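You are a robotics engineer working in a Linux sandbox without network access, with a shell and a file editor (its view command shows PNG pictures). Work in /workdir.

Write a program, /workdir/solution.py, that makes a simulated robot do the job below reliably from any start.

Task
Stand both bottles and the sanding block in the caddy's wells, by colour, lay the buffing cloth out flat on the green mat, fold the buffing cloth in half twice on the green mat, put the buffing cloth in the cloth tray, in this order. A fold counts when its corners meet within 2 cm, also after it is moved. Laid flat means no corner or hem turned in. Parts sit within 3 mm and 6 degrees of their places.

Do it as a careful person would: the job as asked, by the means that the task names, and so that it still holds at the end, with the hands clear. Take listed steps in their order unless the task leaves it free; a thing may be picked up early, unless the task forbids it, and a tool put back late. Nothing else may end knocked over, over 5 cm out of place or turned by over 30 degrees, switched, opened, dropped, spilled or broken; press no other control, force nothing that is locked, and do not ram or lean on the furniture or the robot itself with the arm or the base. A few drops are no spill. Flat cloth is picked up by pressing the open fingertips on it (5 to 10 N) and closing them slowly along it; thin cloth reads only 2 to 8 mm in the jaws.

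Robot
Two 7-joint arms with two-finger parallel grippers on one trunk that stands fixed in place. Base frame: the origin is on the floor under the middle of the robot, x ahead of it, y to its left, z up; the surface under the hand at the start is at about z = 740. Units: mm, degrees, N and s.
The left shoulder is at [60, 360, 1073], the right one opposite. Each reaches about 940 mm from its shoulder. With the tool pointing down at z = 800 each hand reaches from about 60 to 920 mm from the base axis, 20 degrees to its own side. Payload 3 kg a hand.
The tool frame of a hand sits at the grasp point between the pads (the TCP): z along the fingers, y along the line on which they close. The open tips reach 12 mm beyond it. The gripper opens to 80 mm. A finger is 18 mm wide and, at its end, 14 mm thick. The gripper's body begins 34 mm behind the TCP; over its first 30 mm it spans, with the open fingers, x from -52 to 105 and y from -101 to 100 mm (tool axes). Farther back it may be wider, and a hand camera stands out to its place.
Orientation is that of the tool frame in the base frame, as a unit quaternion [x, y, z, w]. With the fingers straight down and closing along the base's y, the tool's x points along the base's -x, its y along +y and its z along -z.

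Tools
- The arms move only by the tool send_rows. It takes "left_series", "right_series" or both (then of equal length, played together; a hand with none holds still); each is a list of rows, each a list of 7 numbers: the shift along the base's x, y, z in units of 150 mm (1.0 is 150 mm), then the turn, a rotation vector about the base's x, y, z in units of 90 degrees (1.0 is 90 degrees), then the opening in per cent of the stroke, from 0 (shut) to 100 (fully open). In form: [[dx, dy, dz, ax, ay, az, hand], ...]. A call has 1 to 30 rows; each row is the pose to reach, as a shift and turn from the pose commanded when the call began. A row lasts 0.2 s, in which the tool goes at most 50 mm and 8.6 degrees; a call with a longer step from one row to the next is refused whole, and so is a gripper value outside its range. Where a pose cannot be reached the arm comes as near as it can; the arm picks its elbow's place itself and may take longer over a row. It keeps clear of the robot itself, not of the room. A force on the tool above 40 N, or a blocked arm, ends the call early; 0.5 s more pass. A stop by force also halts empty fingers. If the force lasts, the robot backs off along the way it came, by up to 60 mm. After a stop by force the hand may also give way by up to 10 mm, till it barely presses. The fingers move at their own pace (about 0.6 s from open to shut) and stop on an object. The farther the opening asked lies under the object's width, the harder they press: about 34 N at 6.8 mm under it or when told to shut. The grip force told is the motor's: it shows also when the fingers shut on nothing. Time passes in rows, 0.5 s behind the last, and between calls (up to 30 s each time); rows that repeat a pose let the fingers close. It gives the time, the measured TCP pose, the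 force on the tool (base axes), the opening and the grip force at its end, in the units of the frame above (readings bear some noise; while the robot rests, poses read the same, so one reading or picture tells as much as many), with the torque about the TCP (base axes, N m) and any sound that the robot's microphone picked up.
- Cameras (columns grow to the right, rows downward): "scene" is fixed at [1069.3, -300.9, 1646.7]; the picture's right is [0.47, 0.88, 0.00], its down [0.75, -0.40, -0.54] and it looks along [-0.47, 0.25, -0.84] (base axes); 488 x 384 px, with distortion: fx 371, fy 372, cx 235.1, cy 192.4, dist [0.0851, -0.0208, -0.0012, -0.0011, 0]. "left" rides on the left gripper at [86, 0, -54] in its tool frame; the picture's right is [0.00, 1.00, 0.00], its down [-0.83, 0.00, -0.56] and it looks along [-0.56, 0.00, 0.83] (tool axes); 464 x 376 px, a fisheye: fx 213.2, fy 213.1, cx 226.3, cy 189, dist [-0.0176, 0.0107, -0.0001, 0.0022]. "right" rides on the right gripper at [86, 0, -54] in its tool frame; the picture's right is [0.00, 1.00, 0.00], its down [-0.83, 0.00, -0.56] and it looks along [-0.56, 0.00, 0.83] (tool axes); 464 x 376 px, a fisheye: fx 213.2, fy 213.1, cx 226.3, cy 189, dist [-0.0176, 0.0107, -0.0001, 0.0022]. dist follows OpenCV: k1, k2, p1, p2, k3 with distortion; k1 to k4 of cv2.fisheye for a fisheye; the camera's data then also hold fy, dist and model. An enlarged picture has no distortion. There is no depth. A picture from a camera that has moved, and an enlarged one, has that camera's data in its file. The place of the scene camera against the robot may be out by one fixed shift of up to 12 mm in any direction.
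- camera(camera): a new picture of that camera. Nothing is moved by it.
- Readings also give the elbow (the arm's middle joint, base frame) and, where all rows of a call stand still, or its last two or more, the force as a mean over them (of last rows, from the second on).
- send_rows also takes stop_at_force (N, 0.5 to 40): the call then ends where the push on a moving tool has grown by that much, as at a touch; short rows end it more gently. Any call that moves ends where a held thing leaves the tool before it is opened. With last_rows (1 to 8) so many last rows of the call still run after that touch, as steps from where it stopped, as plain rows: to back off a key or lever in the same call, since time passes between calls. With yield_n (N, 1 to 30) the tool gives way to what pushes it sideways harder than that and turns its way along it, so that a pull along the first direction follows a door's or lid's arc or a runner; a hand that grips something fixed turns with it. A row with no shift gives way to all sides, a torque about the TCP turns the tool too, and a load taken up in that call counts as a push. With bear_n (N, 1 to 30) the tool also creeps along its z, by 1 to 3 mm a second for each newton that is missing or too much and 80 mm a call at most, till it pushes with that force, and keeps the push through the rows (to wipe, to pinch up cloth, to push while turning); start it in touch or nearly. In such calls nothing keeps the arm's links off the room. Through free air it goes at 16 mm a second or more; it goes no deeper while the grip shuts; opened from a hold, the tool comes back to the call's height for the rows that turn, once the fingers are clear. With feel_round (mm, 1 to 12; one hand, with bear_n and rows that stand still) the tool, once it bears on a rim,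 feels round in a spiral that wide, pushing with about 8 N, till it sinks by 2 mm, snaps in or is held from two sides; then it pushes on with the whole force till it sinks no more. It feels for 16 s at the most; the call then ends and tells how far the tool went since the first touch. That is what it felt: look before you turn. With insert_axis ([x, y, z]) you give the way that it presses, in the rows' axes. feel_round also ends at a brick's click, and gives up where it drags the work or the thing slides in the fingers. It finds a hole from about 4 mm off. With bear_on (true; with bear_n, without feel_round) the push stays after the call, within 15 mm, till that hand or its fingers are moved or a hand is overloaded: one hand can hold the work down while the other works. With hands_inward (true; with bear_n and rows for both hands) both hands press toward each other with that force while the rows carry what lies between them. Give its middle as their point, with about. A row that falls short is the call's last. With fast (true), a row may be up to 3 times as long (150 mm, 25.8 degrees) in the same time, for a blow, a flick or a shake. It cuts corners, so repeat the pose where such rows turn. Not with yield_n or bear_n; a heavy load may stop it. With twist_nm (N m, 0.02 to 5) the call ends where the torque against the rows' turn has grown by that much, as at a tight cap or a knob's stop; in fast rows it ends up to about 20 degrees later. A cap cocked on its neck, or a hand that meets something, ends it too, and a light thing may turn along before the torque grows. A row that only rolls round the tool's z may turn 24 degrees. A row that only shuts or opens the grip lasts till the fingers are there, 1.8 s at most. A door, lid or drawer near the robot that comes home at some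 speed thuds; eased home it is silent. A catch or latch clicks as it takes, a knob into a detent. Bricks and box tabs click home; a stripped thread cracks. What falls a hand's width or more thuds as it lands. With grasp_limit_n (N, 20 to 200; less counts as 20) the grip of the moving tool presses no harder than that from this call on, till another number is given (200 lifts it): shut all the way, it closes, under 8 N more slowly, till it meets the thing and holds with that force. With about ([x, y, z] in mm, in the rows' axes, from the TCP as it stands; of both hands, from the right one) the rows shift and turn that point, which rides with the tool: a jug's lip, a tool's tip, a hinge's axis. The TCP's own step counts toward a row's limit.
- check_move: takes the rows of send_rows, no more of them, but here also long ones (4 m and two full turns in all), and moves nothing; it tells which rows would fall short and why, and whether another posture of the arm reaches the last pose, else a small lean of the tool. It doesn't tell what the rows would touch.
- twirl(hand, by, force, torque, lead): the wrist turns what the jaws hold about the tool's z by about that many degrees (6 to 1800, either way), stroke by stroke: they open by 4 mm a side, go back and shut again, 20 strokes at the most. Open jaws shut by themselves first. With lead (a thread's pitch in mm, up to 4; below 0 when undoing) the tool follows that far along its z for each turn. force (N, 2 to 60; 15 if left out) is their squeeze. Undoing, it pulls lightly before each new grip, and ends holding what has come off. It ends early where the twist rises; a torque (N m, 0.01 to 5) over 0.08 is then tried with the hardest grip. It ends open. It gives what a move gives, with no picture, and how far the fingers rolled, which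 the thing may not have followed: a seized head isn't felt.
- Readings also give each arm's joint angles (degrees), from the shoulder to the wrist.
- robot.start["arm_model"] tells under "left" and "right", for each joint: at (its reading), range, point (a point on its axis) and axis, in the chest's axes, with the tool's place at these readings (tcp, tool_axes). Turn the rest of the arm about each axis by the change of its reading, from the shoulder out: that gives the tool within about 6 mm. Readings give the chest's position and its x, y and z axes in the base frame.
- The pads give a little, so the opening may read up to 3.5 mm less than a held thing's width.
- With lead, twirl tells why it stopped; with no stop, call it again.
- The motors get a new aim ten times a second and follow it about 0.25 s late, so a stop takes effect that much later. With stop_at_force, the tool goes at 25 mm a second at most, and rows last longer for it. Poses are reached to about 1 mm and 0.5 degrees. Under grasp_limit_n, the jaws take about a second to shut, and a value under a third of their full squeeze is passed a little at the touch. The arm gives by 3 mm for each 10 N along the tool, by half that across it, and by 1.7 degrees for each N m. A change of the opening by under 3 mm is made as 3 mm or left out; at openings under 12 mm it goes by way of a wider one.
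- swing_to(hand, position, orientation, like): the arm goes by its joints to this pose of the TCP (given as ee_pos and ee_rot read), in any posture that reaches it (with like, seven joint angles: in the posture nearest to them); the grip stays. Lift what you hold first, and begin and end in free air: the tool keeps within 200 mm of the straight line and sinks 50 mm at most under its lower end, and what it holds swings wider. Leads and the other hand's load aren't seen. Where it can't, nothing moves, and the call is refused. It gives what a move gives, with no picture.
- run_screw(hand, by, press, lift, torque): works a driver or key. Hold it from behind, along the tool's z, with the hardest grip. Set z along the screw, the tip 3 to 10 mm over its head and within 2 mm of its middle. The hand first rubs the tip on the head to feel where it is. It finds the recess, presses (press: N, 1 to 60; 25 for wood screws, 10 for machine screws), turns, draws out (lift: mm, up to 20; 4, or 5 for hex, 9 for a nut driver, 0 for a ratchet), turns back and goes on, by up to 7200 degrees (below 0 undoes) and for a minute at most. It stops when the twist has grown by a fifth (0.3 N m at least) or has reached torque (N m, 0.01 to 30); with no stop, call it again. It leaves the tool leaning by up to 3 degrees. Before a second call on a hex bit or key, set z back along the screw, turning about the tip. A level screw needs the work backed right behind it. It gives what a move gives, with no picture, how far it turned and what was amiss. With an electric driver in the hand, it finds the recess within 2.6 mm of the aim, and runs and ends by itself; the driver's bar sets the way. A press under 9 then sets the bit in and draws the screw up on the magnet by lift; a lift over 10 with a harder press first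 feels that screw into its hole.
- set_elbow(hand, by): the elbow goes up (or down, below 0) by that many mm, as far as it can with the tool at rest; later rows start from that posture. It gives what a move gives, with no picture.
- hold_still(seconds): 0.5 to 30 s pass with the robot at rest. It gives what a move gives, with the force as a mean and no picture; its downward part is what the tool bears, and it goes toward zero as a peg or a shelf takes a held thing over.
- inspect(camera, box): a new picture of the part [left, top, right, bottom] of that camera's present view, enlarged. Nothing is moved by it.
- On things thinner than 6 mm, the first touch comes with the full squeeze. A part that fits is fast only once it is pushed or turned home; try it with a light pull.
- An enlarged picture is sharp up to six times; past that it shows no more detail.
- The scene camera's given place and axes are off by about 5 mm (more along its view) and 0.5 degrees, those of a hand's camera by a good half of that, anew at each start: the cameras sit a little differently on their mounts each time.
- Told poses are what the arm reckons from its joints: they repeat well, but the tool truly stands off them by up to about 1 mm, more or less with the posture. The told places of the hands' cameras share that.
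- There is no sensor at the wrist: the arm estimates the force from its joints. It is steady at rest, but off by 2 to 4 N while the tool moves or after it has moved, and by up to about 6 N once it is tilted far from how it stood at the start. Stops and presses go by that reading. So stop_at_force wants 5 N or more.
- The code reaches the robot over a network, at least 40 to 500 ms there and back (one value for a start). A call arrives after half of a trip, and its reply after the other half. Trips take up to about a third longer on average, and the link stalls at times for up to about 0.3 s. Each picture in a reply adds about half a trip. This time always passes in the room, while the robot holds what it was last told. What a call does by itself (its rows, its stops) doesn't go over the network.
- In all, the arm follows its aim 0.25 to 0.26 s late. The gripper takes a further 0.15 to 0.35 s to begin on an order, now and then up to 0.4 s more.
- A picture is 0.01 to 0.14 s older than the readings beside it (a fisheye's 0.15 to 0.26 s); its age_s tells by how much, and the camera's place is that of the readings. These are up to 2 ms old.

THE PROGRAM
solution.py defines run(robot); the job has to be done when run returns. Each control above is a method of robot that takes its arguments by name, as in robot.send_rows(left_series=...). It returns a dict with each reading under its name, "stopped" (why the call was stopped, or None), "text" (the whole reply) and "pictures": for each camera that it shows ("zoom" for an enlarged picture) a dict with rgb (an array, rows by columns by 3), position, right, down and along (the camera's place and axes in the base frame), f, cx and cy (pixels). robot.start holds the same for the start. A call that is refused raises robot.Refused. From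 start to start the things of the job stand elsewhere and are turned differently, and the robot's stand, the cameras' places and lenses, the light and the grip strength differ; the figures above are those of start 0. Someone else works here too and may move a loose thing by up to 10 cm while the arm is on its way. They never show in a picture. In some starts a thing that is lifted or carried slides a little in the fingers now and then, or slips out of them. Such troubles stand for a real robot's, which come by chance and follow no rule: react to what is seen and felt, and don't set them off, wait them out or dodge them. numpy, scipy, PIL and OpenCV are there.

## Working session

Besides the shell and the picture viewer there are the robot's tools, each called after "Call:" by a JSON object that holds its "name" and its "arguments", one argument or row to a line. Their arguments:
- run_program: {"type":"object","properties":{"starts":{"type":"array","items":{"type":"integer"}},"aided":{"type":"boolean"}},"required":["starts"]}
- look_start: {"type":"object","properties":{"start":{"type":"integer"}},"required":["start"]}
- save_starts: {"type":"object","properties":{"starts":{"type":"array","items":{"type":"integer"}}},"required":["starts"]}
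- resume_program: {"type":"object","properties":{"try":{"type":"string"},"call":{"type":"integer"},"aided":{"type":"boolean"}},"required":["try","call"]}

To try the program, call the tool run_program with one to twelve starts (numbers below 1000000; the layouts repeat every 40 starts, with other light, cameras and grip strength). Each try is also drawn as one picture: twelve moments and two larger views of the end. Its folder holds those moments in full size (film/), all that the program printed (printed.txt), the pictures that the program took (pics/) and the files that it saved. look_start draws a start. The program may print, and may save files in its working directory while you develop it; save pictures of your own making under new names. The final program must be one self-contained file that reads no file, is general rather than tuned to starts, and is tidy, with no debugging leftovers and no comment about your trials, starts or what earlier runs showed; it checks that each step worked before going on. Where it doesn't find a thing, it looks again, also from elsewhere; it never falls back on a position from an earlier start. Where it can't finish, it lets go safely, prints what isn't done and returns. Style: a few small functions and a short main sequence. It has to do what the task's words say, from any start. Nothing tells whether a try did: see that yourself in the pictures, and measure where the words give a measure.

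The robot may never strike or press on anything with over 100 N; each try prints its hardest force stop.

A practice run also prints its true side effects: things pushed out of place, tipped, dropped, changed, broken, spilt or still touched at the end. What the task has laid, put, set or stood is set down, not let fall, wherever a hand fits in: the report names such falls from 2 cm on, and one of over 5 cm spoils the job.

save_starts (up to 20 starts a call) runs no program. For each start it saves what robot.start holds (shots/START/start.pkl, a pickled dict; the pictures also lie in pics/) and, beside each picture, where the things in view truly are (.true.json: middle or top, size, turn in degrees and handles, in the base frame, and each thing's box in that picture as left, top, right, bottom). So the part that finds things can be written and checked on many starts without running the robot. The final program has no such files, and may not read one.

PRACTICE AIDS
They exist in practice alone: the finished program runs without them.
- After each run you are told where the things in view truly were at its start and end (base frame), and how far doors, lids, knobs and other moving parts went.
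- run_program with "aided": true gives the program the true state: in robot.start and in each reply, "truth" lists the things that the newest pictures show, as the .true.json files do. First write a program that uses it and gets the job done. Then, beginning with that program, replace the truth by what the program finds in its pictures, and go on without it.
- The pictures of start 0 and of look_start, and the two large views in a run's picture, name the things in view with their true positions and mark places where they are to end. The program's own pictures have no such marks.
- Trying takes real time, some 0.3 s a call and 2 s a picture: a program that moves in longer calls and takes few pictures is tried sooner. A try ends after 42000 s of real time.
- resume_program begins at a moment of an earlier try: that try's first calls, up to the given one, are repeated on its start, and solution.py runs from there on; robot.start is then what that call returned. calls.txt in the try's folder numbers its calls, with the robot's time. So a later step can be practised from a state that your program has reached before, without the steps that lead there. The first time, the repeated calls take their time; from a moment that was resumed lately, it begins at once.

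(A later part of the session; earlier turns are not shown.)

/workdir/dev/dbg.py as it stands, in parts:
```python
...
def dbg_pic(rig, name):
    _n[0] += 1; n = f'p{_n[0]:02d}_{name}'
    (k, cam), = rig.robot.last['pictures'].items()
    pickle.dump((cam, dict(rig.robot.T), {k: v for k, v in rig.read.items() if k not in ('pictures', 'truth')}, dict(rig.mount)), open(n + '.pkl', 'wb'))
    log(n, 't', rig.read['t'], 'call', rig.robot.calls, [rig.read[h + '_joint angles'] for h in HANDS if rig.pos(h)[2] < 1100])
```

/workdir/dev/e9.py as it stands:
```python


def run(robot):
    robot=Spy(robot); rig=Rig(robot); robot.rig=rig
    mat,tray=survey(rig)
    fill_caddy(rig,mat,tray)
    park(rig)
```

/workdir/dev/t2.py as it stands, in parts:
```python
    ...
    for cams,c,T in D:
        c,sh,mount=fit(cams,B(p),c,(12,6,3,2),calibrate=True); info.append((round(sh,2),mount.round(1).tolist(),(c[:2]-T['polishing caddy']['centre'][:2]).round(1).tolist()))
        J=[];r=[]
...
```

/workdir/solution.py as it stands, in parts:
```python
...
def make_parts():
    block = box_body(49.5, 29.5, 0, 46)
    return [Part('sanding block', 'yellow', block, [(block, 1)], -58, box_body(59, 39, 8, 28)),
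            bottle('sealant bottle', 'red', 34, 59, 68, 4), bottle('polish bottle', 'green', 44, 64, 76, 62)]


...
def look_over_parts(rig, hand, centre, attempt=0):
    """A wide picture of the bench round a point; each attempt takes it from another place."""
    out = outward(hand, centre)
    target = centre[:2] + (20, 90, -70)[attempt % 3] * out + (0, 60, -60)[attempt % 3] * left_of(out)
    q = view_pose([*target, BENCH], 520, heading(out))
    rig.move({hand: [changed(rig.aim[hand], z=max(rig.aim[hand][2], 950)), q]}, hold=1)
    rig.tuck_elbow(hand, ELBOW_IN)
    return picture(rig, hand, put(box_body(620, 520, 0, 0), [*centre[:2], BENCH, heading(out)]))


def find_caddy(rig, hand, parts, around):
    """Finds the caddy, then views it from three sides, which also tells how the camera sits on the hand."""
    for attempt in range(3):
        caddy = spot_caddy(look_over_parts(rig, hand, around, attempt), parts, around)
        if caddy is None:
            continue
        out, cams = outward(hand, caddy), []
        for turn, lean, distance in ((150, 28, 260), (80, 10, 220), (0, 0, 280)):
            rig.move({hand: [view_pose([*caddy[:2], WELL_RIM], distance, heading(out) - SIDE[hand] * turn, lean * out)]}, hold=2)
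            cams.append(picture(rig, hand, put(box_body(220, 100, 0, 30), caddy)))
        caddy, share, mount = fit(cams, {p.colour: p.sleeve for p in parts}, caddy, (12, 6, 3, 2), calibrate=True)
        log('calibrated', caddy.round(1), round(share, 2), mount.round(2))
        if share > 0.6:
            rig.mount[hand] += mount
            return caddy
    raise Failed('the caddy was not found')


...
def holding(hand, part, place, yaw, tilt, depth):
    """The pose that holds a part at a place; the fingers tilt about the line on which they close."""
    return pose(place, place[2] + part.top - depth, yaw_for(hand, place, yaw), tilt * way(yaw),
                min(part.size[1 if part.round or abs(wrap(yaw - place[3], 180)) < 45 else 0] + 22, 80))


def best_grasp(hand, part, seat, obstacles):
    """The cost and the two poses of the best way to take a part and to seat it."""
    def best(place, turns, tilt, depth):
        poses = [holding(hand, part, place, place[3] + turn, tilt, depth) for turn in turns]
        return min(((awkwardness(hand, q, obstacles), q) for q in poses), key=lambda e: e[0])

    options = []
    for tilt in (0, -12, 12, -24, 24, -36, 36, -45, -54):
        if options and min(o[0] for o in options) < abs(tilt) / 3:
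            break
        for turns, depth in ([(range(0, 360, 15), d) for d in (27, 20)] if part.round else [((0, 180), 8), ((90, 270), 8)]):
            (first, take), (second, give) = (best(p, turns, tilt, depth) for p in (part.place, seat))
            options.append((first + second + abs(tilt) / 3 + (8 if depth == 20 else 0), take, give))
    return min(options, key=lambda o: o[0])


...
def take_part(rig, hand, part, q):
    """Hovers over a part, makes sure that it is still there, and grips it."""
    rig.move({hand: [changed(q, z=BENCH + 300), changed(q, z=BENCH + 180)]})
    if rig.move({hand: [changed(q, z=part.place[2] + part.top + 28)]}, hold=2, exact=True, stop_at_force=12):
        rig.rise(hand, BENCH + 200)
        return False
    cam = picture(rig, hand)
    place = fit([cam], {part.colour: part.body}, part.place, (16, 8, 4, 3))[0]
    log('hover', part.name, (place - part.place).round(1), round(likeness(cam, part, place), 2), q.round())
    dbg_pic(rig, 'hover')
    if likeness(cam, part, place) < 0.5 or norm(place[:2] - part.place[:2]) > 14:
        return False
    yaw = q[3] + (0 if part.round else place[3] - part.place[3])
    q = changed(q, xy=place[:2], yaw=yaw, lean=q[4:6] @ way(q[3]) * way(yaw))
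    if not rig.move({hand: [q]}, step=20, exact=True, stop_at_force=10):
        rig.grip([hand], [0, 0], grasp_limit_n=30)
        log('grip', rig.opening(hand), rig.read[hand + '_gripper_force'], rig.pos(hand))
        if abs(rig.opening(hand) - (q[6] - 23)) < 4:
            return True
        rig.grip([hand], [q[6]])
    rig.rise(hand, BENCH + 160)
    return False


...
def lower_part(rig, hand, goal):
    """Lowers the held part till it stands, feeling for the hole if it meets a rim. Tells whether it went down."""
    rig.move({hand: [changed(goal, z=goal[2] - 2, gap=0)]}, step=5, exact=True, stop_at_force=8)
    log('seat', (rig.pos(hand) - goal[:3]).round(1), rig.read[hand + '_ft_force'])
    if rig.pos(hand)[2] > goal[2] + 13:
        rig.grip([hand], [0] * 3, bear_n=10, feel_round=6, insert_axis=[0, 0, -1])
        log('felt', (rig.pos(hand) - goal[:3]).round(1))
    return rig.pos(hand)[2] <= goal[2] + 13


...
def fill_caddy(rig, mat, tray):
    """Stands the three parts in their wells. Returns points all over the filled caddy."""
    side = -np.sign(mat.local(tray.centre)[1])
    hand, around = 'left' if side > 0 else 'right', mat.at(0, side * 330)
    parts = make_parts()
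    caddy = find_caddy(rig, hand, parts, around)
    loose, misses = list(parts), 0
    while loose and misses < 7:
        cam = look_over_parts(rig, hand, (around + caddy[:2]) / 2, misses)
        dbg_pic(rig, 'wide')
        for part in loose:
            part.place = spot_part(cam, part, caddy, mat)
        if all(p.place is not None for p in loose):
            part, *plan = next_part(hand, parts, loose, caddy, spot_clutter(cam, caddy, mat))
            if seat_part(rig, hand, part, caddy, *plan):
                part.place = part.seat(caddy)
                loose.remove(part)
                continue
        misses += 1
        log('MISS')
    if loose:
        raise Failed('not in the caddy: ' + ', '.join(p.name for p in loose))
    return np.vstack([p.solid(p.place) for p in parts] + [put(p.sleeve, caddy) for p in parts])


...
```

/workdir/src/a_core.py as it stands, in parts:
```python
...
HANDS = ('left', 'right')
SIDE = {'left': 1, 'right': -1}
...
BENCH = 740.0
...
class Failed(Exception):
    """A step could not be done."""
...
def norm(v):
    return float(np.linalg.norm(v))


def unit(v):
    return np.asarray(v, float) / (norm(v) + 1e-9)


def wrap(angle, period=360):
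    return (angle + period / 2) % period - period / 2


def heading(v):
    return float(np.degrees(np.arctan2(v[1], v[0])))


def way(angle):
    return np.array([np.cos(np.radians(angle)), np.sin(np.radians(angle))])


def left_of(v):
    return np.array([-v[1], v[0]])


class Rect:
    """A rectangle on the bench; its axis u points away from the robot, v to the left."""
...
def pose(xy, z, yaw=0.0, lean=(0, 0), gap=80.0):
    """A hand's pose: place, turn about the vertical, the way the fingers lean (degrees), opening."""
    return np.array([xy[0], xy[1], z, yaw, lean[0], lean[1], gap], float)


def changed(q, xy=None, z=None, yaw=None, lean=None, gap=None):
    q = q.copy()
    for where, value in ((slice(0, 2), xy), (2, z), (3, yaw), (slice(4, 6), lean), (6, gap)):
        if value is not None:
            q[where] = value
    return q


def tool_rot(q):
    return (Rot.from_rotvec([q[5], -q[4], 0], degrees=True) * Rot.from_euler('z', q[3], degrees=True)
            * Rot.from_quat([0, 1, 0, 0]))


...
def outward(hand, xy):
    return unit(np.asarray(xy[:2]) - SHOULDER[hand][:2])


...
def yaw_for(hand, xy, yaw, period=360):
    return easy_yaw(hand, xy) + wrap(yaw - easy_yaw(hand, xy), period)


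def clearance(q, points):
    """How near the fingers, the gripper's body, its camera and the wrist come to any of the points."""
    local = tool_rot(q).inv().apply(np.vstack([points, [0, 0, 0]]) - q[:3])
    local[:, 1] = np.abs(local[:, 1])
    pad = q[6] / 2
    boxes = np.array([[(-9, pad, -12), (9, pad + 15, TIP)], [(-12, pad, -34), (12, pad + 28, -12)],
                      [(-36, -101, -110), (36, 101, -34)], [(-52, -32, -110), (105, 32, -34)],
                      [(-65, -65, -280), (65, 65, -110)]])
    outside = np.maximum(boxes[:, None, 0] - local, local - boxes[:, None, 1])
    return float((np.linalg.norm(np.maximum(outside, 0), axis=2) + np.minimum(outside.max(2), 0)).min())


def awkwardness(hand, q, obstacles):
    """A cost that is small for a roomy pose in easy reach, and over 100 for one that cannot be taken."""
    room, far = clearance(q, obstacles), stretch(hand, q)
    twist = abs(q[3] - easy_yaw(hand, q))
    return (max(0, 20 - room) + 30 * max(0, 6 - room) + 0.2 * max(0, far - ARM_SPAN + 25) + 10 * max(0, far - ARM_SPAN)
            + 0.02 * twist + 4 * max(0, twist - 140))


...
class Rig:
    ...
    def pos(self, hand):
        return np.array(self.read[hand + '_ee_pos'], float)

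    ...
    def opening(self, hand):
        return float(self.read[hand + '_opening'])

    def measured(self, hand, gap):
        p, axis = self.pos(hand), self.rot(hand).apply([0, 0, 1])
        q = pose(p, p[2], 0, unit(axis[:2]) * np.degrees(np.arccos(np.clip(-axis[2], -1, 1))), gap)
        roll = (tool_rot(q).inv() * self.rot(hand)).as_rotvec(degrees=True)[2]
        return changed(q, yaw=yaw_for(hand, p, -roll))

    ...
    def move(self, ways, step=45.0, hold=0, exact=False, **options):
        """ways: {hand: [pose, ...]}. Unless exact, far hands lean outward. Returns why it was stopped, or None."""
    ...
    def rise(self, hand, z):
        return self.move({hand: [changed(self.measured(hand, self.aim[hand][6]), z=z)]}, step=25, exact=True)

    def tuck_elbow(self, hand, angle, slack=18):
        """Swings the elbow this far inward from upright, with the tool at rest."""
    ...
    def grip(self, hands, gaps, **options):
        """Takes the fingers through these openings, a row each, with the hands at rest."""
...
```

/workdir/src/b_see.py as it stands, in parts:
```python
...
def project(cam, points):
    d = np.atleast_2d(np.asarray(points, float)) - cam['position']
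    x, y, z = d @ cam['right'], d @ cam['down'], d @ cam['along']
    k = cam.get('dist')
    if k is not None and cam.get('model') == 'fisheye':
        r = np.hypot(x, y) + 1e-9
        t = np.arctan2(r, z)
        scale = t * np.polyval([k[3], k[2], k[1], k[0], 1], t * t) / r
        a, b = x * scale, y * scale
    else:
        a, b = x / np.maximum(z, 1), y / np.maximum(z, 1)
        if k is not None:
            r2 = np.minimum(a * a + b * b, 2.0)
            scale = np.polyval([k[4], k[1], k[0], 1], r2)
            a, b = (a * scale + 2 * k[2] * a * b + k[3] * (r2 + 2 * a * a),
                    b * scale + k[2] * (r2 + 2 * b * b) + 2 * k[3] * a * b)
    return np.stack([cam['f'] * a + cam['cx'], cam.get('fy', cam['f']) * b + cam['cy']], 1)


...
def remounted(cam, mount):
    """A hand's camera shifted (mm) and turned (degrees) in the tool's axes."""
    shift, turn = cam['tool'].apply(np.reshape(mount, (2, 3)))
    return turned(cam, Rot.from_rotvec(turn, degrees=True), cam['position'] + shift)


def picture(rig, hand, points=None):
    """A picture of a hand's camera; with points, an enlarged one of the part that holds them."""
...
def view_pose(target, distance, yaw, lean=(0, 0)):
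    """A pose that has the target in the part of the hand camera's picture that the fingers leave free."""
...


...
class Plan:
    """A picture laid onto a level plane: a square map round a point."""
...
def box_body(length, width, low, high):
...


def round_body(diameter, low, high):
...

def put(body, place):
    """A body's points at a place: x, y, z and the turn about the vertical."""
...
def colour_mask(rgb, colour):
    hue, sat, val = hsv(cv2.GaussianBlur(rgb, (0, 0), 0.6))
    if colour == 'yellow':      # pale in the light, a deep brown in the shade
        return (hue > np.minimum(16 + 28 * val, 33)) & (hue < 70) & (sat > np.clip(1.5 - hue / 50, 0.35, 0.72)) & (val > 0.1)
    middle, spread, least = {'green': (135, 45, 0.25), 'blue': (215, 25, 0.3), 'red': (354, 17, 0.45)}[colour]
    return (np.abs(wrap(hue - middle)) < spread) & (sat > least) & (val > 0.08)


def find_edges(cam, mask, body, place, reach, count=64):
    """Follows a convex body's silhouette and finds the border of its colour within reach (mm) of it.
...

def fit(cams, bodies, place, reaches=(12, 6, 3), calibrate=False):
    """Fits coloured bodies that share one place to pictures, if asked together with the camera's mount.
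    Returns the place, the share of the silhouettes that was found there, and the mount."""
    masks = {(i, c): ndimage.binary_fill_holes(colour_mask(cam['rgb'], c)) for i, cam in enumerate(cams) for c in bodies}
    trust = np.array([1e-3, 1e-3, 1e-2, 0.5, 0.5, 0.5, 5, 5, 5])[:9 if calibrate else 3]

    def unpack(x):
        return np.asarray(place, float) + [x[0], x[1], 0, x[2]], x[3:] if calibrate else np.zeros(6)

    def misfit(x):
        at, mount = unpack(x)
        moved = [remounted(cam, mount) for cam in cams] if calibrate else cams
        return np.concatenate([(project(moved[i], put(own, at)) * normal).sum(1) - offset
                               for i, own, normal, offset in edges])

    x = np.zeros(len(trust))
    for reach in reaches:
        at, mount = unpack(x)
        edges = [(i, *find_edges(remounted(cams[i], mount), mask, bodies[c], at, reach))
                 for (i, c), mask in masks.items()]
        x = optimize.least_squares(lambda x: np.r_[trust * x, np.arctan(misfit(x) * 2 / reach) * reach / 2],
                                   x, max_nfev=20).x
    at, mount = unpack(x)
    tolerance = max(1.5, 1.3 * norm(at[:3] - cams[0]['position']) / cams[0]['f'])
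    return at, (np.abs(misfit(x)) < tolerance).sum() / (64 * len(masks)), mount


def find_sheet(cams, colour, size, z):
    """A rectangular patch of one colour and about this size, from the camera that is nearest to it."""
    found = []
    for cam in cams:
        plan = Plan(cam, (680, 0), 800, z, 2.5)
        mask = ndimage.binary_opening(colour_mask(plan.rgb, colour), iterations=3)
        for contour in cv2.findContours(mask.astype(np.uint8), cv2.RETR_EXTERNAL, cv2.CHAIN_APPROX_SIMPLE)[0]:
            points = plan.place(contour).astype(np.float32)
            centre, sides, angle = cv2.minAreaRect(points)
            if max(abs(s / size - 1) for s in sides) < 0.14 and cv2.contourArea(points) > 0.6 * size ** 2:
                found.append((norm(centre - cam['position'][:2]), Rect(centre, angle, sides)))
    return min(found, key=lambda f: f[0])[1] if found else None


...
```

View /workdir/dev/m1.png

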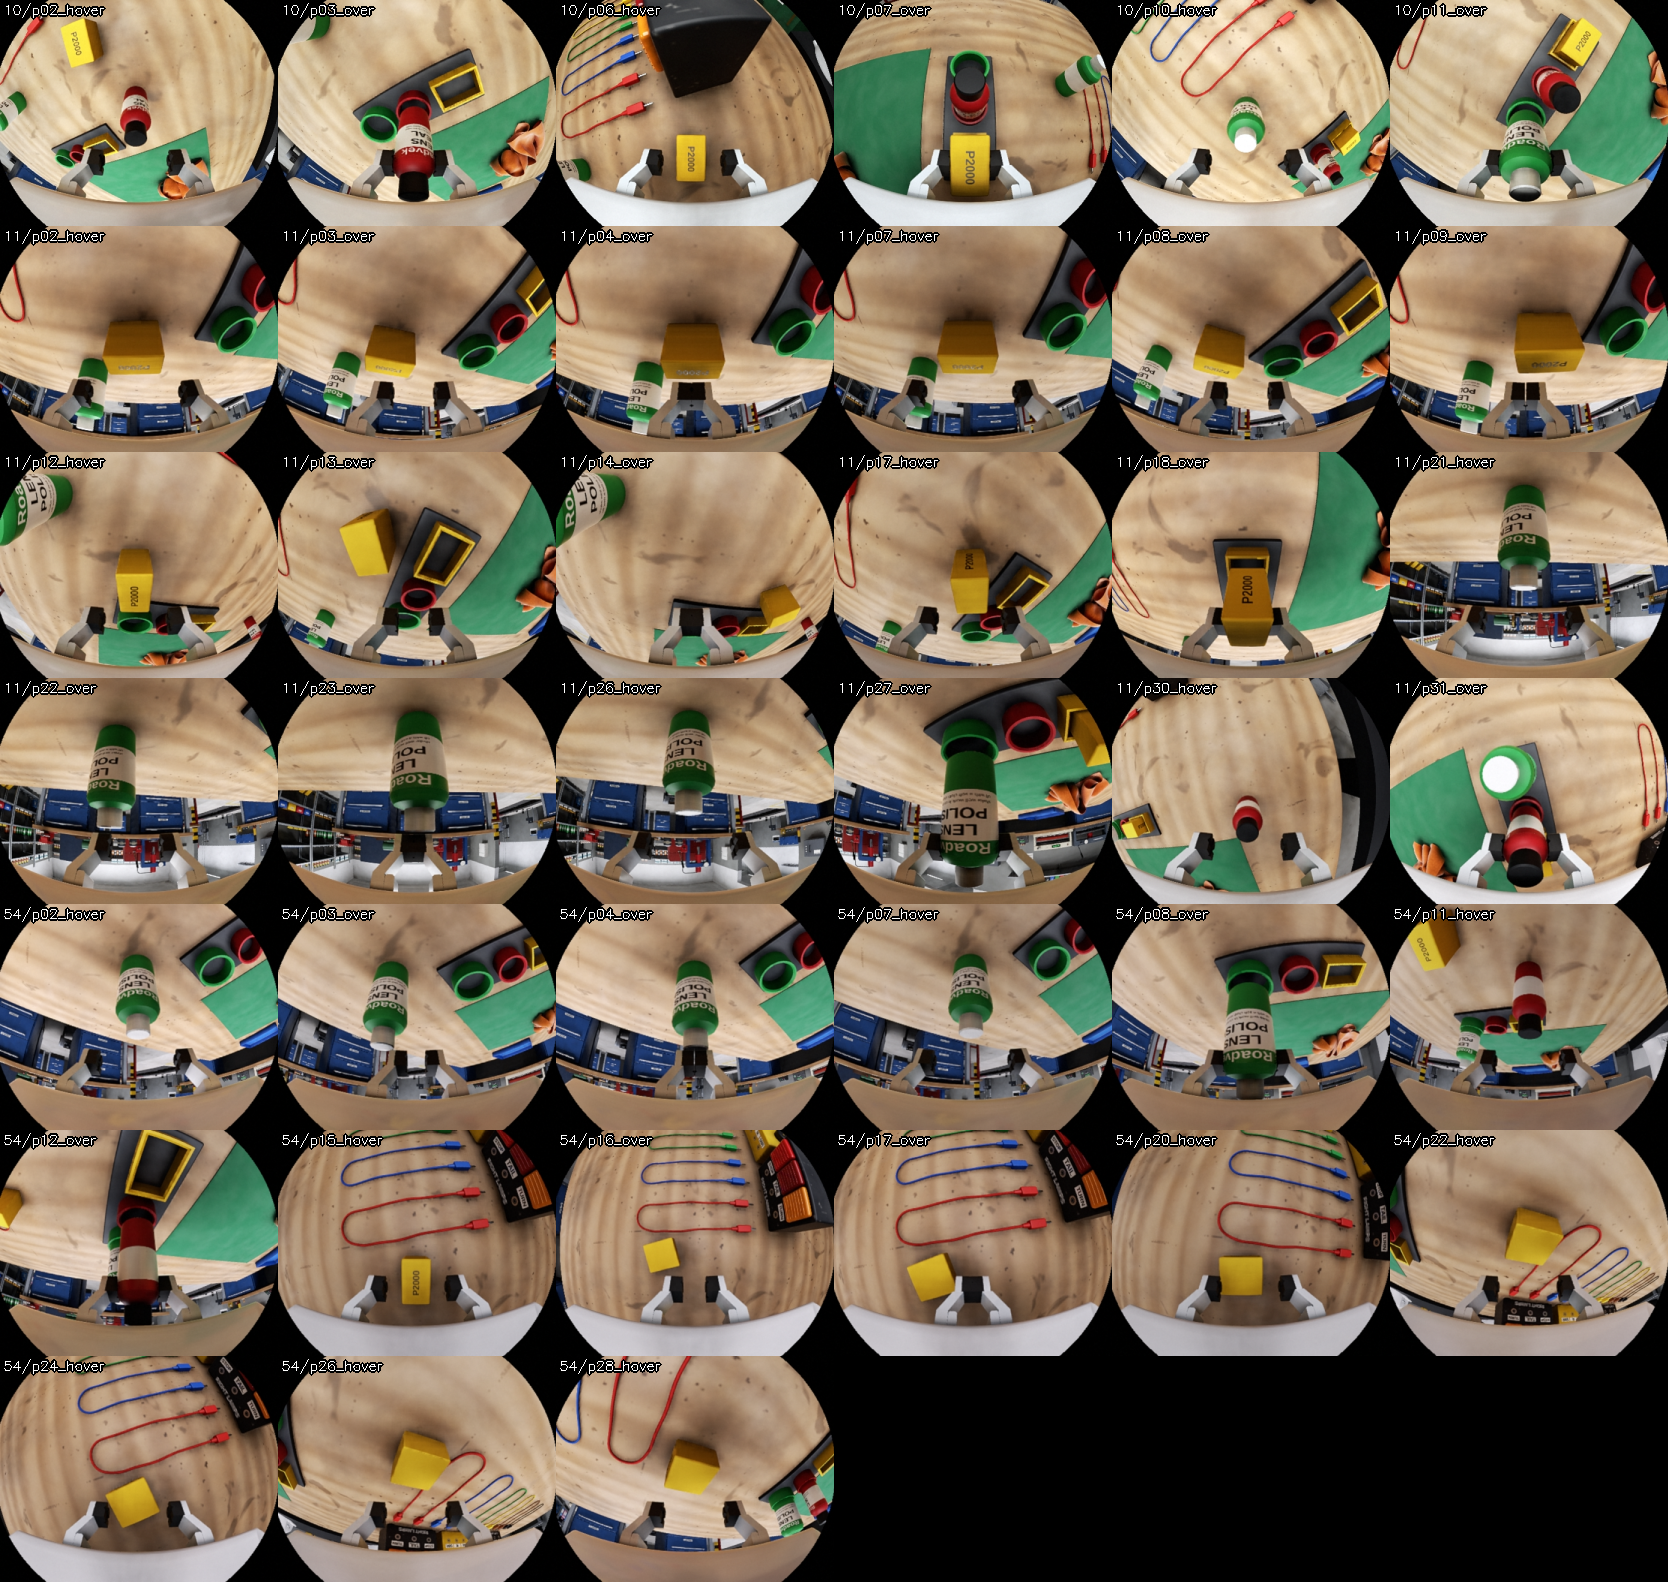

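```bash
cd /workdir && cat > src/c1_partsee.py <<'EOF'


# ---------------------------------------------------------------- seeing the caddy and its parts

WELL_FLOOR, WELL_RIM = BENCH + 8, BENCH + 28
PLATE = box_body(190, 72, 0, 8)
ELBOW_IN = 40           # the elbow is swung toward the mat, away from what stands beyond the caddy


class Shape:
    """One way in which a part can rest: its coloured body, and its convex pieces with 1 for the coloured ones.
    A fallen part has its top toward its own x."""

    def __init__(self, body, pieces=None, fallen=False):
        self.body, self.pieces, self.fallen = body, pieces or [(body, 1)], fallen
        self.size, self.top = np.ptp(body, axis=0), max(p[:, 2].max() for p, _ in self.pieces)
        self.round = len(body) > 8 and not fallen
        if len(body) > 8:
            self.skin = np.vstack([p[1::4] for p, _ in self.pieces] + [body[::6]])
        else:
            self.skin = np.array([(2 * a + b) / 3 for a in body[1::2] for b in body[1::2]])


class Part:
    """A thing for the caddy, with its well's place along the caddy and that well's sleeve."""

    def __init__(self, name, colour, shapes, well, sleeve):
        self.name, self.colour, self.shapes, self.well = name, colour, shapes, well
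        self.sleeve = sleeve + [well, 0, 0]
        self.shape, self.place, self.dropped = shapes[0], None, False

    def seat(self, caddy):
        return np.array([*(caddy[:2] + self.well * way(caddy[3])), WELL_FLOOR, caddy[3]])


def bottle(name, colour, width, label, shoulder, well):
    def lying(points):
        return points[:, ::-1] + [-shoulder / 2, 0, width / 2]

    body = round_body(width, 1, shoulder)
    pieces = [(round_body(width, 0, 31), 1), (round_body(width, 31, label), 0),
              (round_body(width, label, shoulder), 1), (round_body(22, shoulder + 8, shoulder + 24), 0)]
    shapes = [Shape(body, pieces), Shape(lying(body), [(lying(p), c) for p, c in pieces], True)]
    return Part(name, colour, shapes, well, round_body(width + 9.8, 8, 28))


def make_parts():
    block = [Shape(box_body(49.5, 29.5, 0, 46)), Shape(box_body(46, 49.5, 0, 30), fallen=True)]
    return [Part('sanding block', 'yellow', block, -58, box_body(59, 39, 8, 28)),
            bottle('sealant bottle', 'red', 34, 59, 68, 4), bottle('polish bottle', 'green', 44, 64, 76, 62)]


def likeness(cam, mask, pieces):
    """How well a colour's mask agrees with pieces that are put in their places, from 0 to 1."""
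    drawn, near = np.zeros((2, *mask.shape), np.uint8)
    for distance, points, shade in sorted(((norm(p.mean(0) - cam['position']), p, c) for p, c in pieces),
                                          key=lambda e: -e[0]):
        hull = cv2.convexHull(np.clip(project(cam, points), -999, 999).round().astype(np.int32))
        cv2.fillConvexPoly(drawn, hull, shade)
        cv2.polylines(cv2.fillConvexPoly(near, hull, 1), [hull], True, 1, int(12 * cam['f'] / distance) + 1)
    seen = mask & near
    cross = cv2.getStructuringElement(cv2.MORPH_CROSS, (3, 3))
    return float(np.prod([(a & cv2.dilate(b, cross)).sum() / max(a.sum(), 1) for a, b in ((seen, drawn), (drawn, seen))]))


def fit_part(cam, mask, shape, guess):
    """The likeness and the place of a part's shape, fitted from a guess."""
    place = fit([(cam, mask, shape.body)], guess, (16, 10, 6, 3))[0]
    return likeness(cam, mask, [(put(p, place), c) for p, c in shape.pieces]), place


def spot_part(cam, part, caddy, mat):
    """Notes where and how a part rests on the bench. Tells whether it was found."""
    mask = colour_mask(cam['rgb'], part.colour)
    plan = Plan(cam, caddy, 450, BENCH + 0.6 * part.shapes[0].size[2], 2.0)
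    patches = ndimage.binary_fill_holes(colour_mask(plan.rgb, part.colour) & plan.seen).astype(np.uint8)
    patches &= 1 - cv2.dilate(cv2.erode(patches, np.ones((35, 35))), np.ones((55, 55)))
    patches = ndimage.binary_opening(patches).astype(np.float32)
    blobs = cv2.GaussianBlur(patches, (0, 0), 9) - cv2.GaussianBlur(patches, (0, 0), 20)
    rows, columns = np.nonzero((blobs == ndimage.maximum_filter(blobs, 15)) & (blobs > 0.05))
    spots = plan.place(np.c_[columns, rows])
    best = 0.5
    for shape in part.shapes if part.dropped else part.shapes[:1]:
        turns = (0,) if shape.round else range(0, 360 if len(shape.pieces) > 1 else 180, 45)
        for xy, turn in itertools.product(sorted(spots, key=lambda s: norm(s - caddy[:2]))[:6], turns):
            score, place = fit_part(cam, mask, shape, [*xy, BENCH, turn])
            score -= max(0, norm(place[:2] - caddy[:2]) - 280) / 700
            if score > best and norm(place[:2] - part.seat(caddy)[:2]) > 35:
                best, part.shape, part.place = score, shape, place
    log('  ', part.name, part.place is not None and part.place.round(1), round(best, 2), part.shape.fallen)
    return best > 0.5


def spot_clutter(cam, caddy, mat):
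    """Points over the large dark things beyond the caddy, and a fence before the rest of the bench."""
    plan = Plan(cam, caddy, 480, BENCH, 4.0)
    dark = ndimage.binary_closing(colour_mask(plan.rgb, 'dark') & plan.seen, iterations=2)
    dark = ndimage.binary_dilation(ndimage.binary_opening(dark, iterations=5), iterations=12, mask=dark)
    dark = ndimage.binary_dilation(dark, iterations=2)
    border = plan.points[(dark & ~ndimage.binary_erosion(dark)).ravel()][::3]
    beyond = mat.axes[1] * np.sign(mat.local(caddy[:2])[1])
    border = border[(border[:, :2] - caddy[:2]) @ beyond > 150]
    fence = [[*(caddy[:2] + u * mat.axes[0] + 305 * beyond), z] for u in range(-480, 481, 40) for z in (900, 1000, 1100)]
    return np.vstack([border + [0, 0, z] for z in (40, 85, 130)] + [fence])


def caddy_views(cams, parts):
    bodies = [('dark', PLATE)] + [(p.colour, p.sleeve) for p in parts]
    return [(cam, colour_mask(cam['rgb'], colour), body) for cam in cams for colour, body in bodies]


def spot_caddy(cam, parts, around):
    """The place of the dark plate that bears the coloured wells, or None."""
    plan = Plan(cam, around, 280, WELL_FLOOR, 3.0)
    cover = plan.seen * np.maximum(colour_mask(plan.rgb, 'dark'),
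                                   0.6 * np.max([colour_mask(plan.rgb, p.colour) for p in parts], 0))
    cells = np.stack(np.mgrid[-40:41, -40:41][::-1], -1) * plan.grain
    scores = []
    for turn in range(0, 180, 6):
        inset = Rect((0, 0), turn, np.ptp(PLATE, axis=0)[:2]).inset(cells)
        plate, margin = inset > 0, (inset < -4) & (inset > -20)
        scores.append(cv2.filter2D(cover, -1, plate / plate.sum() - margin / margin.sum()))
    turn, row, column = np.unravel_index(np.argmax(scores), np.shape(scores))
    place, share, _ = max((fit(caddy_views([cam], parts), [*plan.place([column, row])[0], BENCH, 6 * turn + flip])
                           for flip in (0, 180)), key=lambda f: f[1])
    log('caddy', place.round(1), round(share, 2), np.max(scores).round(2))
    return place if share > 0.25 else None


def look_over_parts(rig, hand, centre, attempt):
    """A wide picture of the bench round a point; each attempt takes it from another place."""
    out = outward(hand, centre)
    target = centre + (20, 90, -70)[attempt % 3] * out + (0, 60, -60)[attempt % 3] * left_of(out)
    rig.move({hand: [changed(rig.aim[hand], z=max(rig.aim[hand][2], 1050)),
                     view_pose([*target, BENCH], 530, heading(out))]}, hold=1)
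    rig.tuck_elbow(hand, ELBOW_IN)
    return picture(rig, hand, put(box_body(620, 520, 0, 0), [*centre, BENCH, heading(out)]) if attempt < 3 else None)


def look_closely(rig, hand, place, body, turn=0, lean=0, distance=280):
    out = outward(hand, place)
    q = view_pose([*place[:2], WELL_RIM], distance, heading(out) - SIDE[hand] * turn, lean * out)
    rig.move({hand: [q]}, hold=2)
    return picture(rig, hand, put(body, place))


def calibrate(rig, hand, parts, caddy):
    """Views the empty caddy from three sides, which tells how the camera sits on the hand."""
    cams = [look_closely(rig, hand, caddy, box_body(220, 100, 0, 30), *view)
            for view in ((150, 28, 260), (80, 10, 220), (0, 0, 280))]
    place, share, mount = fit(caddy_views(cams, parts), caddy, (12, 6, 3, 2), with_mount=True)
    log('calibrated', place.round(1), round(share, 2), mount.round(2))
    if share > 0.6:
        rig.mount[hand] += mount
    return share > 0.6


def check_caddy(rig, hand, parts, loose, caddy):
    """A close look at the caddy. Returns its exact place and the parts that are not in their wells."""
    def seated(part):
        mask, sleeve = colour_mask(cam['rgb'], part.colour), [(put(part.sleeve, caddy), 1)]
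        home, perched = (likeness(cam, mask, sleeve + [(put(p + [0, 0, z], part.seat(caddy)), c)
                                                       for p, c in part.shapes[0].pieces]) for z in (0, 20))
        log('   seated?', part.name, round(home, 2), round(perched, 2), round(likeness(cam, mask, sleeve), 2))
        return home > max(0.5, perched - 0.05, likeness(cam, mask, sleeve))

    cam = look_closely(rig, hand, caddy, box_body(220, 100, 0, 100), 70, 10)
    dbg_pic(rig, 'close')
    caddy = fit(caddy_views([cam], parts), caddy)[0]
    loose = [p for p in parts if not seated(p)]
    caddy = fit(caddy_views([cam], loose), caddy, (4, 2))[0]
    log('close', caddy.round(1), rig.robot.T.get('polishing caddy', {}).get('centre'))
    for part in set(parts) - set(loose):
        part.shape, part.place = part.shapes[0], part.seat(caddy)
    return caddy, loose


def find_block_top(rig, hand, part):
    """Looks round a block that has fallen for the face with the lettering, which is its top."""
    out = heading(outward(hand, part.place))
    first = wrap(SIDE[hand] * (out - part.place[3]) + 45 + 45, 90) - 45
    cams = [look_closely(rig, hand, part.place, box_body(80, 80, 0, 50), turn, 0, 190) for turn in (first, first + 180)]
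    dbg_pic(rig, 'blocktop')
    views = [(cam, colour_mask(cam['rgb'], part.colour)) for cam in cams]
    on_end = Shape(box_body(46, 29.5, 0, 49.5), fallen=True)
    (place, _, _), shape = max(((fit([(*v, s.body) for v in views], part.place + [0, 0, 0, turn]), s)
                                for s in part.shapes + [on_end] for turn in (0, 90)), key=lambda f: f[0][1])
    grid = np.stack(np.mgrid[-0.35:0.35:30j, -0.35:0.35:30j], -1).reshape(-1, 2)
    ink = {}
    for axis, sign, turn in ((2, 1, None), (0, 1, 0), (1, 1, 90), (0, -1, 180), (1, -1, 270)):
        face = put((np.insert(grid, axis, sign / 2, 1) + [0, 0, 0.5]) * shape.size, place)
        normal = face.mean(0) - put(shape.body, place).mean(0)
        cam = max(cams, key=lambda c: unit(c['position'] - face.mean(0)) @ normal)
        shade = ndimage.map_coordinates(cam['rgb'][..., 0].astype(float), project(cam, face).T[::-1], order=1)
        ink[turn] = np.mean(shade < 0.62 * np.median(shade))
    turn = max(ink, key=ink.get)
    log('ink', {k: round(float(v), 3) for k, v in ink.items()}, shape.size, place.round())
    if ink[turn] < 0.02:
        part.shape, part.place = Shape(shape.body, fallen=True), place
    elif turn is None:
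        part.shape, part.place = part.shapes[0], place
    else:
        part.shape, part.place = on_end if shape.top > 40 else shape, place + [0, 0, 0, turn]
EOF
cat > src/c2_parts.py <<'EOF'


# ---------------------------------------------------------------- filling the caddy

PLAY = 22.0             # by which the open fingers are wider than a part


def holding(hand, shape, place, yaw, tilt, depth):
    """The pose that holds a part at a place; the fingers tilt about the line on which they close."""
    width = shape.size[1 if shape.round or abs(wrap(yaw - place[3], 180)) < 45 else 0]
    return pose(place, place[2] + shape.top - depth, yaw_for(hand, place, yaw), tilt * way(yaw), width + PLAY)


def easiest(hand, poses, obstacles):
    return min(((awkwardness(hand, q, obstacles), q) for q in poses), key=lambda e: e[0])


def best_grasp(hand, part, seat, obstacles):
    """The cost and the two poses of the best way to take a part and to seat it."""
    shape, options = part.shape, []
    grips = [(range(0, 360, 15), d) for d in (27, 20)] if shape.round else [((0, 180), 9), ((90, 270), 9)]
    for tilt in (0, -12, 12, -24, 24, -36, 36, -45, -54):
        if options and min(o[0] for o in options) < abs(tilt) / 3:
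            break
        for rank, (turns, depth) in enumerate(grips):
            (first, take), (second, give) = (
                easiest(hand, [holding(hand, shape, p, p[3] + turn, tilt, depth) for turn in turns], obstacles)
                for p in (part.place, seat))
            options.append((first + second + abs(tilt) / 3 + 8 * rank, take, give))
    return min(options, key=lambda o: o[0])


def surroundings(part, parts, caddy, clutter, seated=()):
    """Points over all that stands round a part, with some of the others thought of as seated."""
    others = [p for p in parts if p is not part]
    return np.vstack([clutter] + [put(p.sleeve[1::2], caddy) for p in others]
                     + [put(p.shape.skin, p.seat(caddy) if p in seated else p.place) for p in others])


def next_part(hand, parts, loose, caddy, clutter):
    """Picks the order that leaves the hand most room. Returns its first part with the poses for it."""
    orders = [[(p, frozenset(order[:i])) for i, p in enumerate(order)] for order in itertools.permutations(loose)]
    plans = {(p, done): best_grasp(hand, p, p.seat(caddy), surroundings(p, parts, caddy, clutter, done))
             for p, done in set(itertools.chain(*orders))}
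    order = min(orders, key=lambda steps: sum(plans[s][0] for s in steps))
    log('order', [(s[0].name, round(plans[s][0])) for s in order])
    return (order[0][0], *plans[order[0]][1:])


def grips(rig, hand, q):
    """Whether the fingers press on a thing as wide as the one that a pose was made for."""
    return abs(rig.opening(hand) + 1 - (q[6] - PLAY)) < 5 and rig.read[hand + '_gripper_force'] > 8


def take_part(rig, hand, part, q):
    """Hovers over a part, makes sure that it is still there, and grips it."""
    rig.move({hand: [changed(q, z=BENCH + 290), changed(q, z=BENCH + 180)]})
    if not rig.move({hand: [changed(q, z=BENCH + part.shape.top + 28)]}, hold=2, exact=True, stop_at_force=12):
        cam = picture(rig, hand)
        score, place = fit_part(cam, colour_mask(cam['rgb'], part.colour), part.shape, part.place)
        turn = 0 if part.shape.round else place[3] - part.place[3]
        log('hover', part.name, (place - part.place).round(1), round(score, 2), q.round())
        dbg_pic(rig, 'hover')
        q = changed(q, xy=put(q[:3] - part.place[:3], [*place[:3], turn])[:2], yaw=q[3] + turn,
                    lean=q[4:6] @ way(q[3]) * way(q[3] + turn))
        if (score > 0.5 and norm(place[:2] - part.place[:2]) < 14
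                and not rig.move({hand: [q]}, step=20, exact=True, stop_at_force=10)):
            rig.grip([hand], [q[6] - PLAY + 4, 0, 0])
            log('grip', rig.opening(hand), rig.read[hand + '_gripper_force'], rig.pos(hand))
            if grips(rig, hand, q):
                return True
            rig.grip([hand], [q[6]])
    rig.rise(hand, BENCH + 180)
    return False


def carry_way(start, goal, vias, obstacles):
    """Poses that carry an upright part by way of some points, no higher than what is in the way calls for."""
    corners = np.array([start[:2], *vias, goal[:2]])
    run = np.r_[0, np.cumsum(np.linalg.norm(np.diff(corners, axis=0), axis=1))]
    tilt, foot = goal[4:6] @ way(goal[3]), min(start[2], goal[2])
    path, lifts = [], []
    for t in np.linspace(0, 1, 3 + int(max(abs(goal[3] - start[3]) / 7, run[-1] / 22))):
        yaw = start[3] + t * (goal[3] - start[3])
        q = pose([np.interp(t * run[-1], run, c) for c in corners.T], foot, yaw, tilt * way(yaw), 0)
        lift = max([BENCH, *obstacles[np.linalg.norm(obstacles[:, :2] - q[:2], axis=1) < 42, 2]]) - BENCH + 14
        while lift < 130 and clearance(changed(q, z=foot + lift, gap=goal[6] - PLAY), obstacles) < 9:
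            lift += 12
        path.append(q)
        lifts.append(min(lift, 150))
    lifts[0], lifts[-1] = max(lifts[0], start[2] - foot), max(lifts[-1], WELL_RIM - BENCH + 12)
    return [changed(q, z=foot + lift) for q, lift in zip(path, ndimage.maximum_filter1d(lifts, 3))]


def lower_part(rig, hand, goal):
    """Lowers the held part till it stands, feeling for the hole if it meets a rim. Tells whether it went down."""
    def height():
        return rig.pos(hand)[2] - goal[2]

    if rig.move({hand: [changed(goal, z=goal[2] + 30, gap=0)]}, step=20, exact=True) or not grips(rig, hand, goal):
        return False
    rig.move({hand: [changed(goal, z=goal[2] - 2, gap=0)]}, step=5, exact=True, stop_at_force=8)
    log('seat', (rig.pos(hand) - goal[:3]).round(1), rig.read[hand + '_ft_force'])
    for _ in range(2):
        if 3 < height() < 19 and grips(rig, hand, goal):
            rig.move({hand: [changed(rig.measured(hand, 0), z=goal[2] - 1)]}, step=3, exact=True, stop_at_force=10)
            log('pushed', (rig.pos(hand) - goal[:3]).round(1))
    if 13 < height() < 30 and grips(rig, hand, goal):
        rig.grip([hand], [0] * 3, bear_n=10, feel_round=6, insert_axis=[0, 0, -1])
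        log('felt', (rig.pos(hand) - goal[:3]).round(1))
    return height() <= 13


def release_part(rig, hand):
    rig.grip([hand], [min(rig.opening(hand) + 16, 80)])
    rig.rise(hand, max(rig.pos(hand)[2], BENCH + 170))


def seat_part(rig, hand, part, take, give, beside, obstacles):
    """Takes a part into its well from the side; one that will not go in is stood back on the bench."""
    if not take_part(rig, hand, part, take):
        return
    start, gate = rig.aim[hand], give[:2] + 75 * beside
    detour = 90 * left_of(unit(gate - start[:2]))
    path = min((carry_way(start, give, vias, obstacles) for vias in
                ([], [gate], *([(start[:2] + gate) / 2 + k * detour, gate] for k in (-1, 1)))),
               key=lambda poses: sum(q[2] - start[2] + 10 for q in poses))
    stopped = rig.move({hand: path}, step=28, exact=True)
    log('carried', [int(q[2] - start[2]) for q in path], rig.opening(hand))
    if (stopped or not lower_part(rig, hand, give)) and grips(rig, hand, give):
        reached = np.argmin([norm(q[:2] - rig.pos(hand)[:2]) for q in path])
        rig.move({hand: path[reached::-1]}, step=28, exact=True)
        rig.move({hand: [start]}, step=5, exact=True, stop_at_force=8)
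    part.dropped |= not grips(rig, hand, give)
    release_part(rig, hand)


def stand_up(rig, hand, part, obstacles):
    """Takes a fallen part near its top, turns it upright and sets it down."""
    shape, place = part.shape, part.place
    reach = shape.size[0] / 2 - 9
    xy, low, high = place[:2] + reach * way(place[3]), max(shape.top / 2, shape.top - 9 - 20 * (len(shape.pieces) > 1)), shape.size[0] - 9
    spots = [xy] + [xy + 60 * way(a) for a in range(0, 360, 60)]
    options = []
    for flip, tilt in itertools.product((1, -1), (10, 20, 28, 36, 45)):
        yaw, gap = place[3] + 90 - 90 * flip, shape.size[1] + PLAY
        after = flip * min(90 - tilt, 62 if high < 50 else 80)
        take = pose(xy, BENCH + low, yaw_for(hand, xy, yaw), -flip * tilt * way(yaw), gap)
        cost, give = easiest(hand, [pose(s, BENCH + high + 1, yaw_for(hand, s, a), after * way(a), gap)
                                    for s in spots if np.linalg.norm(obstacles[:, :2] - s, axis=1).min() > 55 or s is xy
                                    for a in heading(flip * outward(hand, s)) + np.arange(-60, 61, 20)], obstacles)
        options.append((cost + awkwardness(hand, take, obstacles) + 0.3 * abs(after) + 90 - tilt - abs(after), take, give))
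    cost, take, give = min(options, key=lambda o: o[0])
    log('stand up', round(cost), take.round(), give.round())
    if cost < 300 and take_part(rig, hand, part, take):
        take = rig.aim[hand]
        tilts = np.linspace(take[4:6] @ way(take[3]), give[4:6] @ way(give[3]), 20)
        path = [changed(q, z=BENCH + 210, lean=t * way(q[3]), gap=0) for q, t in zip(np.linspace(take, give, 20), tilts)]
        if not rig.move({hand: path + [changed(give, z=give[2] + 70, gap=0)]}, exact=True):
            rig.move({hand: [changed(give, z=give[2] - 3, gap=0)]}, step=5, exact=True, stop_at_force=6)
        log('stood', rig.pos(hand) - give[:3])
        release_part(rig, hand)


def fill_caddy(rig, mat, tray):
    """Stands the three parts in their wells. Returns points all over the filled caddy."""
    side = -np.sign(mat.local(tray.centre)[1])
    hand, around = 'left' if side > 0 else 'right', mat.at(0, side * 310)
    parts = make_parts()
    loose, misses, calibrated = parts, 0, False
    for _ in range(24):
        cam = look_over_parts(rig, hand, around, misses)
        dbg_pic(rig, 'wide')
        caddy = spot_caddy(cam, parts, around)
        misses += 1
        if misses > 7:
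            break
        if caddy is None:
            continue
        around = (mat.at(0, side * 330) + caddy[:2]) / 2
        if not calibrated:
            calibrated = calibrate(rig, hand, parts, caddy)
            cam = remounted(cam, rig.mount[hand])
        caddy, loose = check_caddy(rig, hand, parts, loose, caddy)
        sleeves = np.vstack([put(p.sleeve[1::2], caddy) for p in parts])
        if not loose:
            return np.vstack([put(p.shape.skin, p.place) for p in parts] + [sleeves])
        missing = [p for p in loose if not spot_part(cam, p, caddy, mat)]
        for part in missing:
            part.dropped |= misses > 1
        if missing:
            continue
        misses, clutter = 0, spot_clutter(cam, caddy, mat)
        if parts[0] in loose and parts[0].dropped:
            find_block_top(rig, hand, parts[0])
        rig.tuck_elbow(hand, ELBOW_IN)
        fallen = [p for p in loose if p.shape.fallen]
        if fallen:
            stand_up(rig, hand, fallen[0], np.vstack([surroundings(fallen[0], parts, caddy, clutter), sleeves]))
        else:
            part, take, give = next_part(hand, parts, loose, caddy, clutter)
            seat_part(rig, hand, part, take, give, side * mat.axes[1],
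                      np.vstack([surroundings(part, parts, caddy, clutter), sleeves]))
    raise Failed('not in the caddy: ' + ', '.join(p.name for p in loose))
EOF
python3 - <<'EOF'
s=open('/workdir/src/b_see.py').read()
a=s.index('def fit('); b=s.index('def find_sheet')
s=s[:a]+'''def fit(views, place, reaches=(12, 6, 3), with_mount=False):
    """Fits bodies that share one place to pictures, if asked together with the camera's mount.
    views: (camera, mask, body). Returns the place, the share of the silhouettes found there, and the mount."""
    views = [(cam, ndimage.binary_fill_holes(mask), body) for cam, mask, body in views]
    trust = np.array([1e-3, 1e-3, 1e-2, 0.5, 0.5, 0.5, 5, 5, 5])[:9 if with_mount else 3]

    def unpack(x):
        cams = [remounted(cam, x[3:]) if with_mount else cam for cam, _, _ in views]
        return np.asarray(place, float) + [x[0], x[1], 0, x[2]], cams

    def misfit(x):
        at, cams = unpack(x)
        return np.concatenate([(project(cam, put(own, at)) * normal).sum(1) - offset
                               for cam, (own, normal, offset) in zip(cams, edges)])

    x = np.zeros(len(trust))
    for reach in reaches:
        at, cams = unpack(x)
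        edges = [find_edges(cam, mask, body, at, reach) for cam, (_, mask, body) in zip(cams, views)]
        x = optimize.least_squares(lambda x: np.r_[trust * x, np.arctan(misfit(x) * 2 / reach) * reach / 2],
                                   x, max_nfev=20).x
    at, cams = unpack(x)
    tolerance = max(1.5, 1.3 * norm(at[:3] - cams[0]['position']) / cams[0]['f'])
    return at, (np.abs(misfit(x)) < tolerance).sum() / (64 * len(views)), x[3:]


'''+s[b:]
s=s.replace("    if colour == 'yellow': ","    if colour == 'dark':\n        return (val < 0.16) | ((val < 0.68) & (sat < np.maximum(0.2, 0.75 - 1.2 * val)))\n    if colour == 'yellow': ")
open('/workdir/src/b_see.py','w').write(s)
a=open('/workdir/src/a_core.py').read()
a=a.replace('''    """How near the fingers, the gripper's body, its camera and the wrist come to any of the points."""
    local = tool_rot(q).inv().apply(np.vstack([points, [0, 0, 0]]) - q[:3])
''','''    """How near the fingers, the gripper's body, its camera and the wrist come to any of the points,
    and all but the fingers to the bench."""
    axes = tool_rot(q).as_matrix()
    local = (points - q[:3]) @ axes
''')
a=a.replace("    return float((np.linalg.norm(np.maximum(outside, 0), axis=2) + np.minimum(outside.max(2), 0)).min())",
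"    above = q[2] - BENCH + (boxes[2:] * axes[2]).min(1).sum(1).min()\n    return float(min(above, (np.linalg.norm(np.maximum(outside, 0), axis=2) + np.minimum(outside.max(2), 0)).min()))")
a=a.replace("(-65, -65, -280), (65, 65, -110)","(-60, -60, -280), (60, 60, -110)")
open('/workdir/src/a_core.py','w').write(a)
EOF
cat src/a_core.py src/b_see.py src/c1_partsee.py src/c2_parts.py dev/dbg.py dev/e9.py > solution.py
cat > dev/t3.py <<'EOF'
import pickle,sys,time;sys.path.insert(0,'dev');from mont import mont
for f in ('a_core','b_see','c1_partsee','c2_parts'): exec(open(f'src/{f}.py').read())
def log(*a): print(*a,end=' | ')
for f in sys.argv[1:]:
    cam,T,read,mount=pickle.load(open(f,'rb'))
    h=min(HANDS,key=lambda h:-norm(mount[h])); cam=remounted(dict(cam,tool=Rot.from_quat(read[h+'_ee_rot'])),mount[h])
    c=T['polishing caddy'];caddy=np.array([*c['centre'][:2],740,c['yaw']+180]); m=T['green mat_top'];mat=Rect(m['top'],m['yaw'],m['size'])
    parts=make_parts();t=time.time(); k=spot_caddy(cam,parts,caddy[:2]+30); print(f[14:],k is not None and wrap(k-caddy).round(1),round(time.time()-t,1))
EOF
python3 dev/t3.py runs/013_start{10,18,2}/p{01,09,13}*wide* runs/013_start54/p19* runs/012_start{16,6,7}/p09* 2>&1 | tail -20
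```

```text
caddy [ 680.9 -177.2  740.   356.2] 0.91 0.76 | 10/p01_wide.pkl [ 0.9  0.8  0.  -0.8] 0.1
caddy [ 681.2 -177.   740.    -3.7] 0.68 0.67 | 10/p09_wide.pkl [ 0.2  1.   0.  -0.7] 0.2
caddy [ 682.3 -179.9  740.   354.8] 0.7 0.68 | 10/p13_wide.pkl [ 1.3  1.1  0.  -0.2] 0.1
caddy [ 752.6 -225.9  740.     6.3] 0.91 0.77 | 18/p01_wide.pkl [-1.4  0.1  0.  -0.7] 0.1
caddy [ 752.5 -225.9  740.     6.4] 0.75 0.65 | 18/p09_wide.pkl [-1.5  0.1  0.  -0.6] 0.1
Traceback (most recent call last):
  File "/workdir/dev/t3.py", line 5, in <module>
    cam,T,read,mount=pickle.load(open(f,'rb'))
                                 ~~~~^^^^^^^^
FileNotFoundError: [Errno 2] No such file or directory: 'runs/013_start18/p13*wide*'
```

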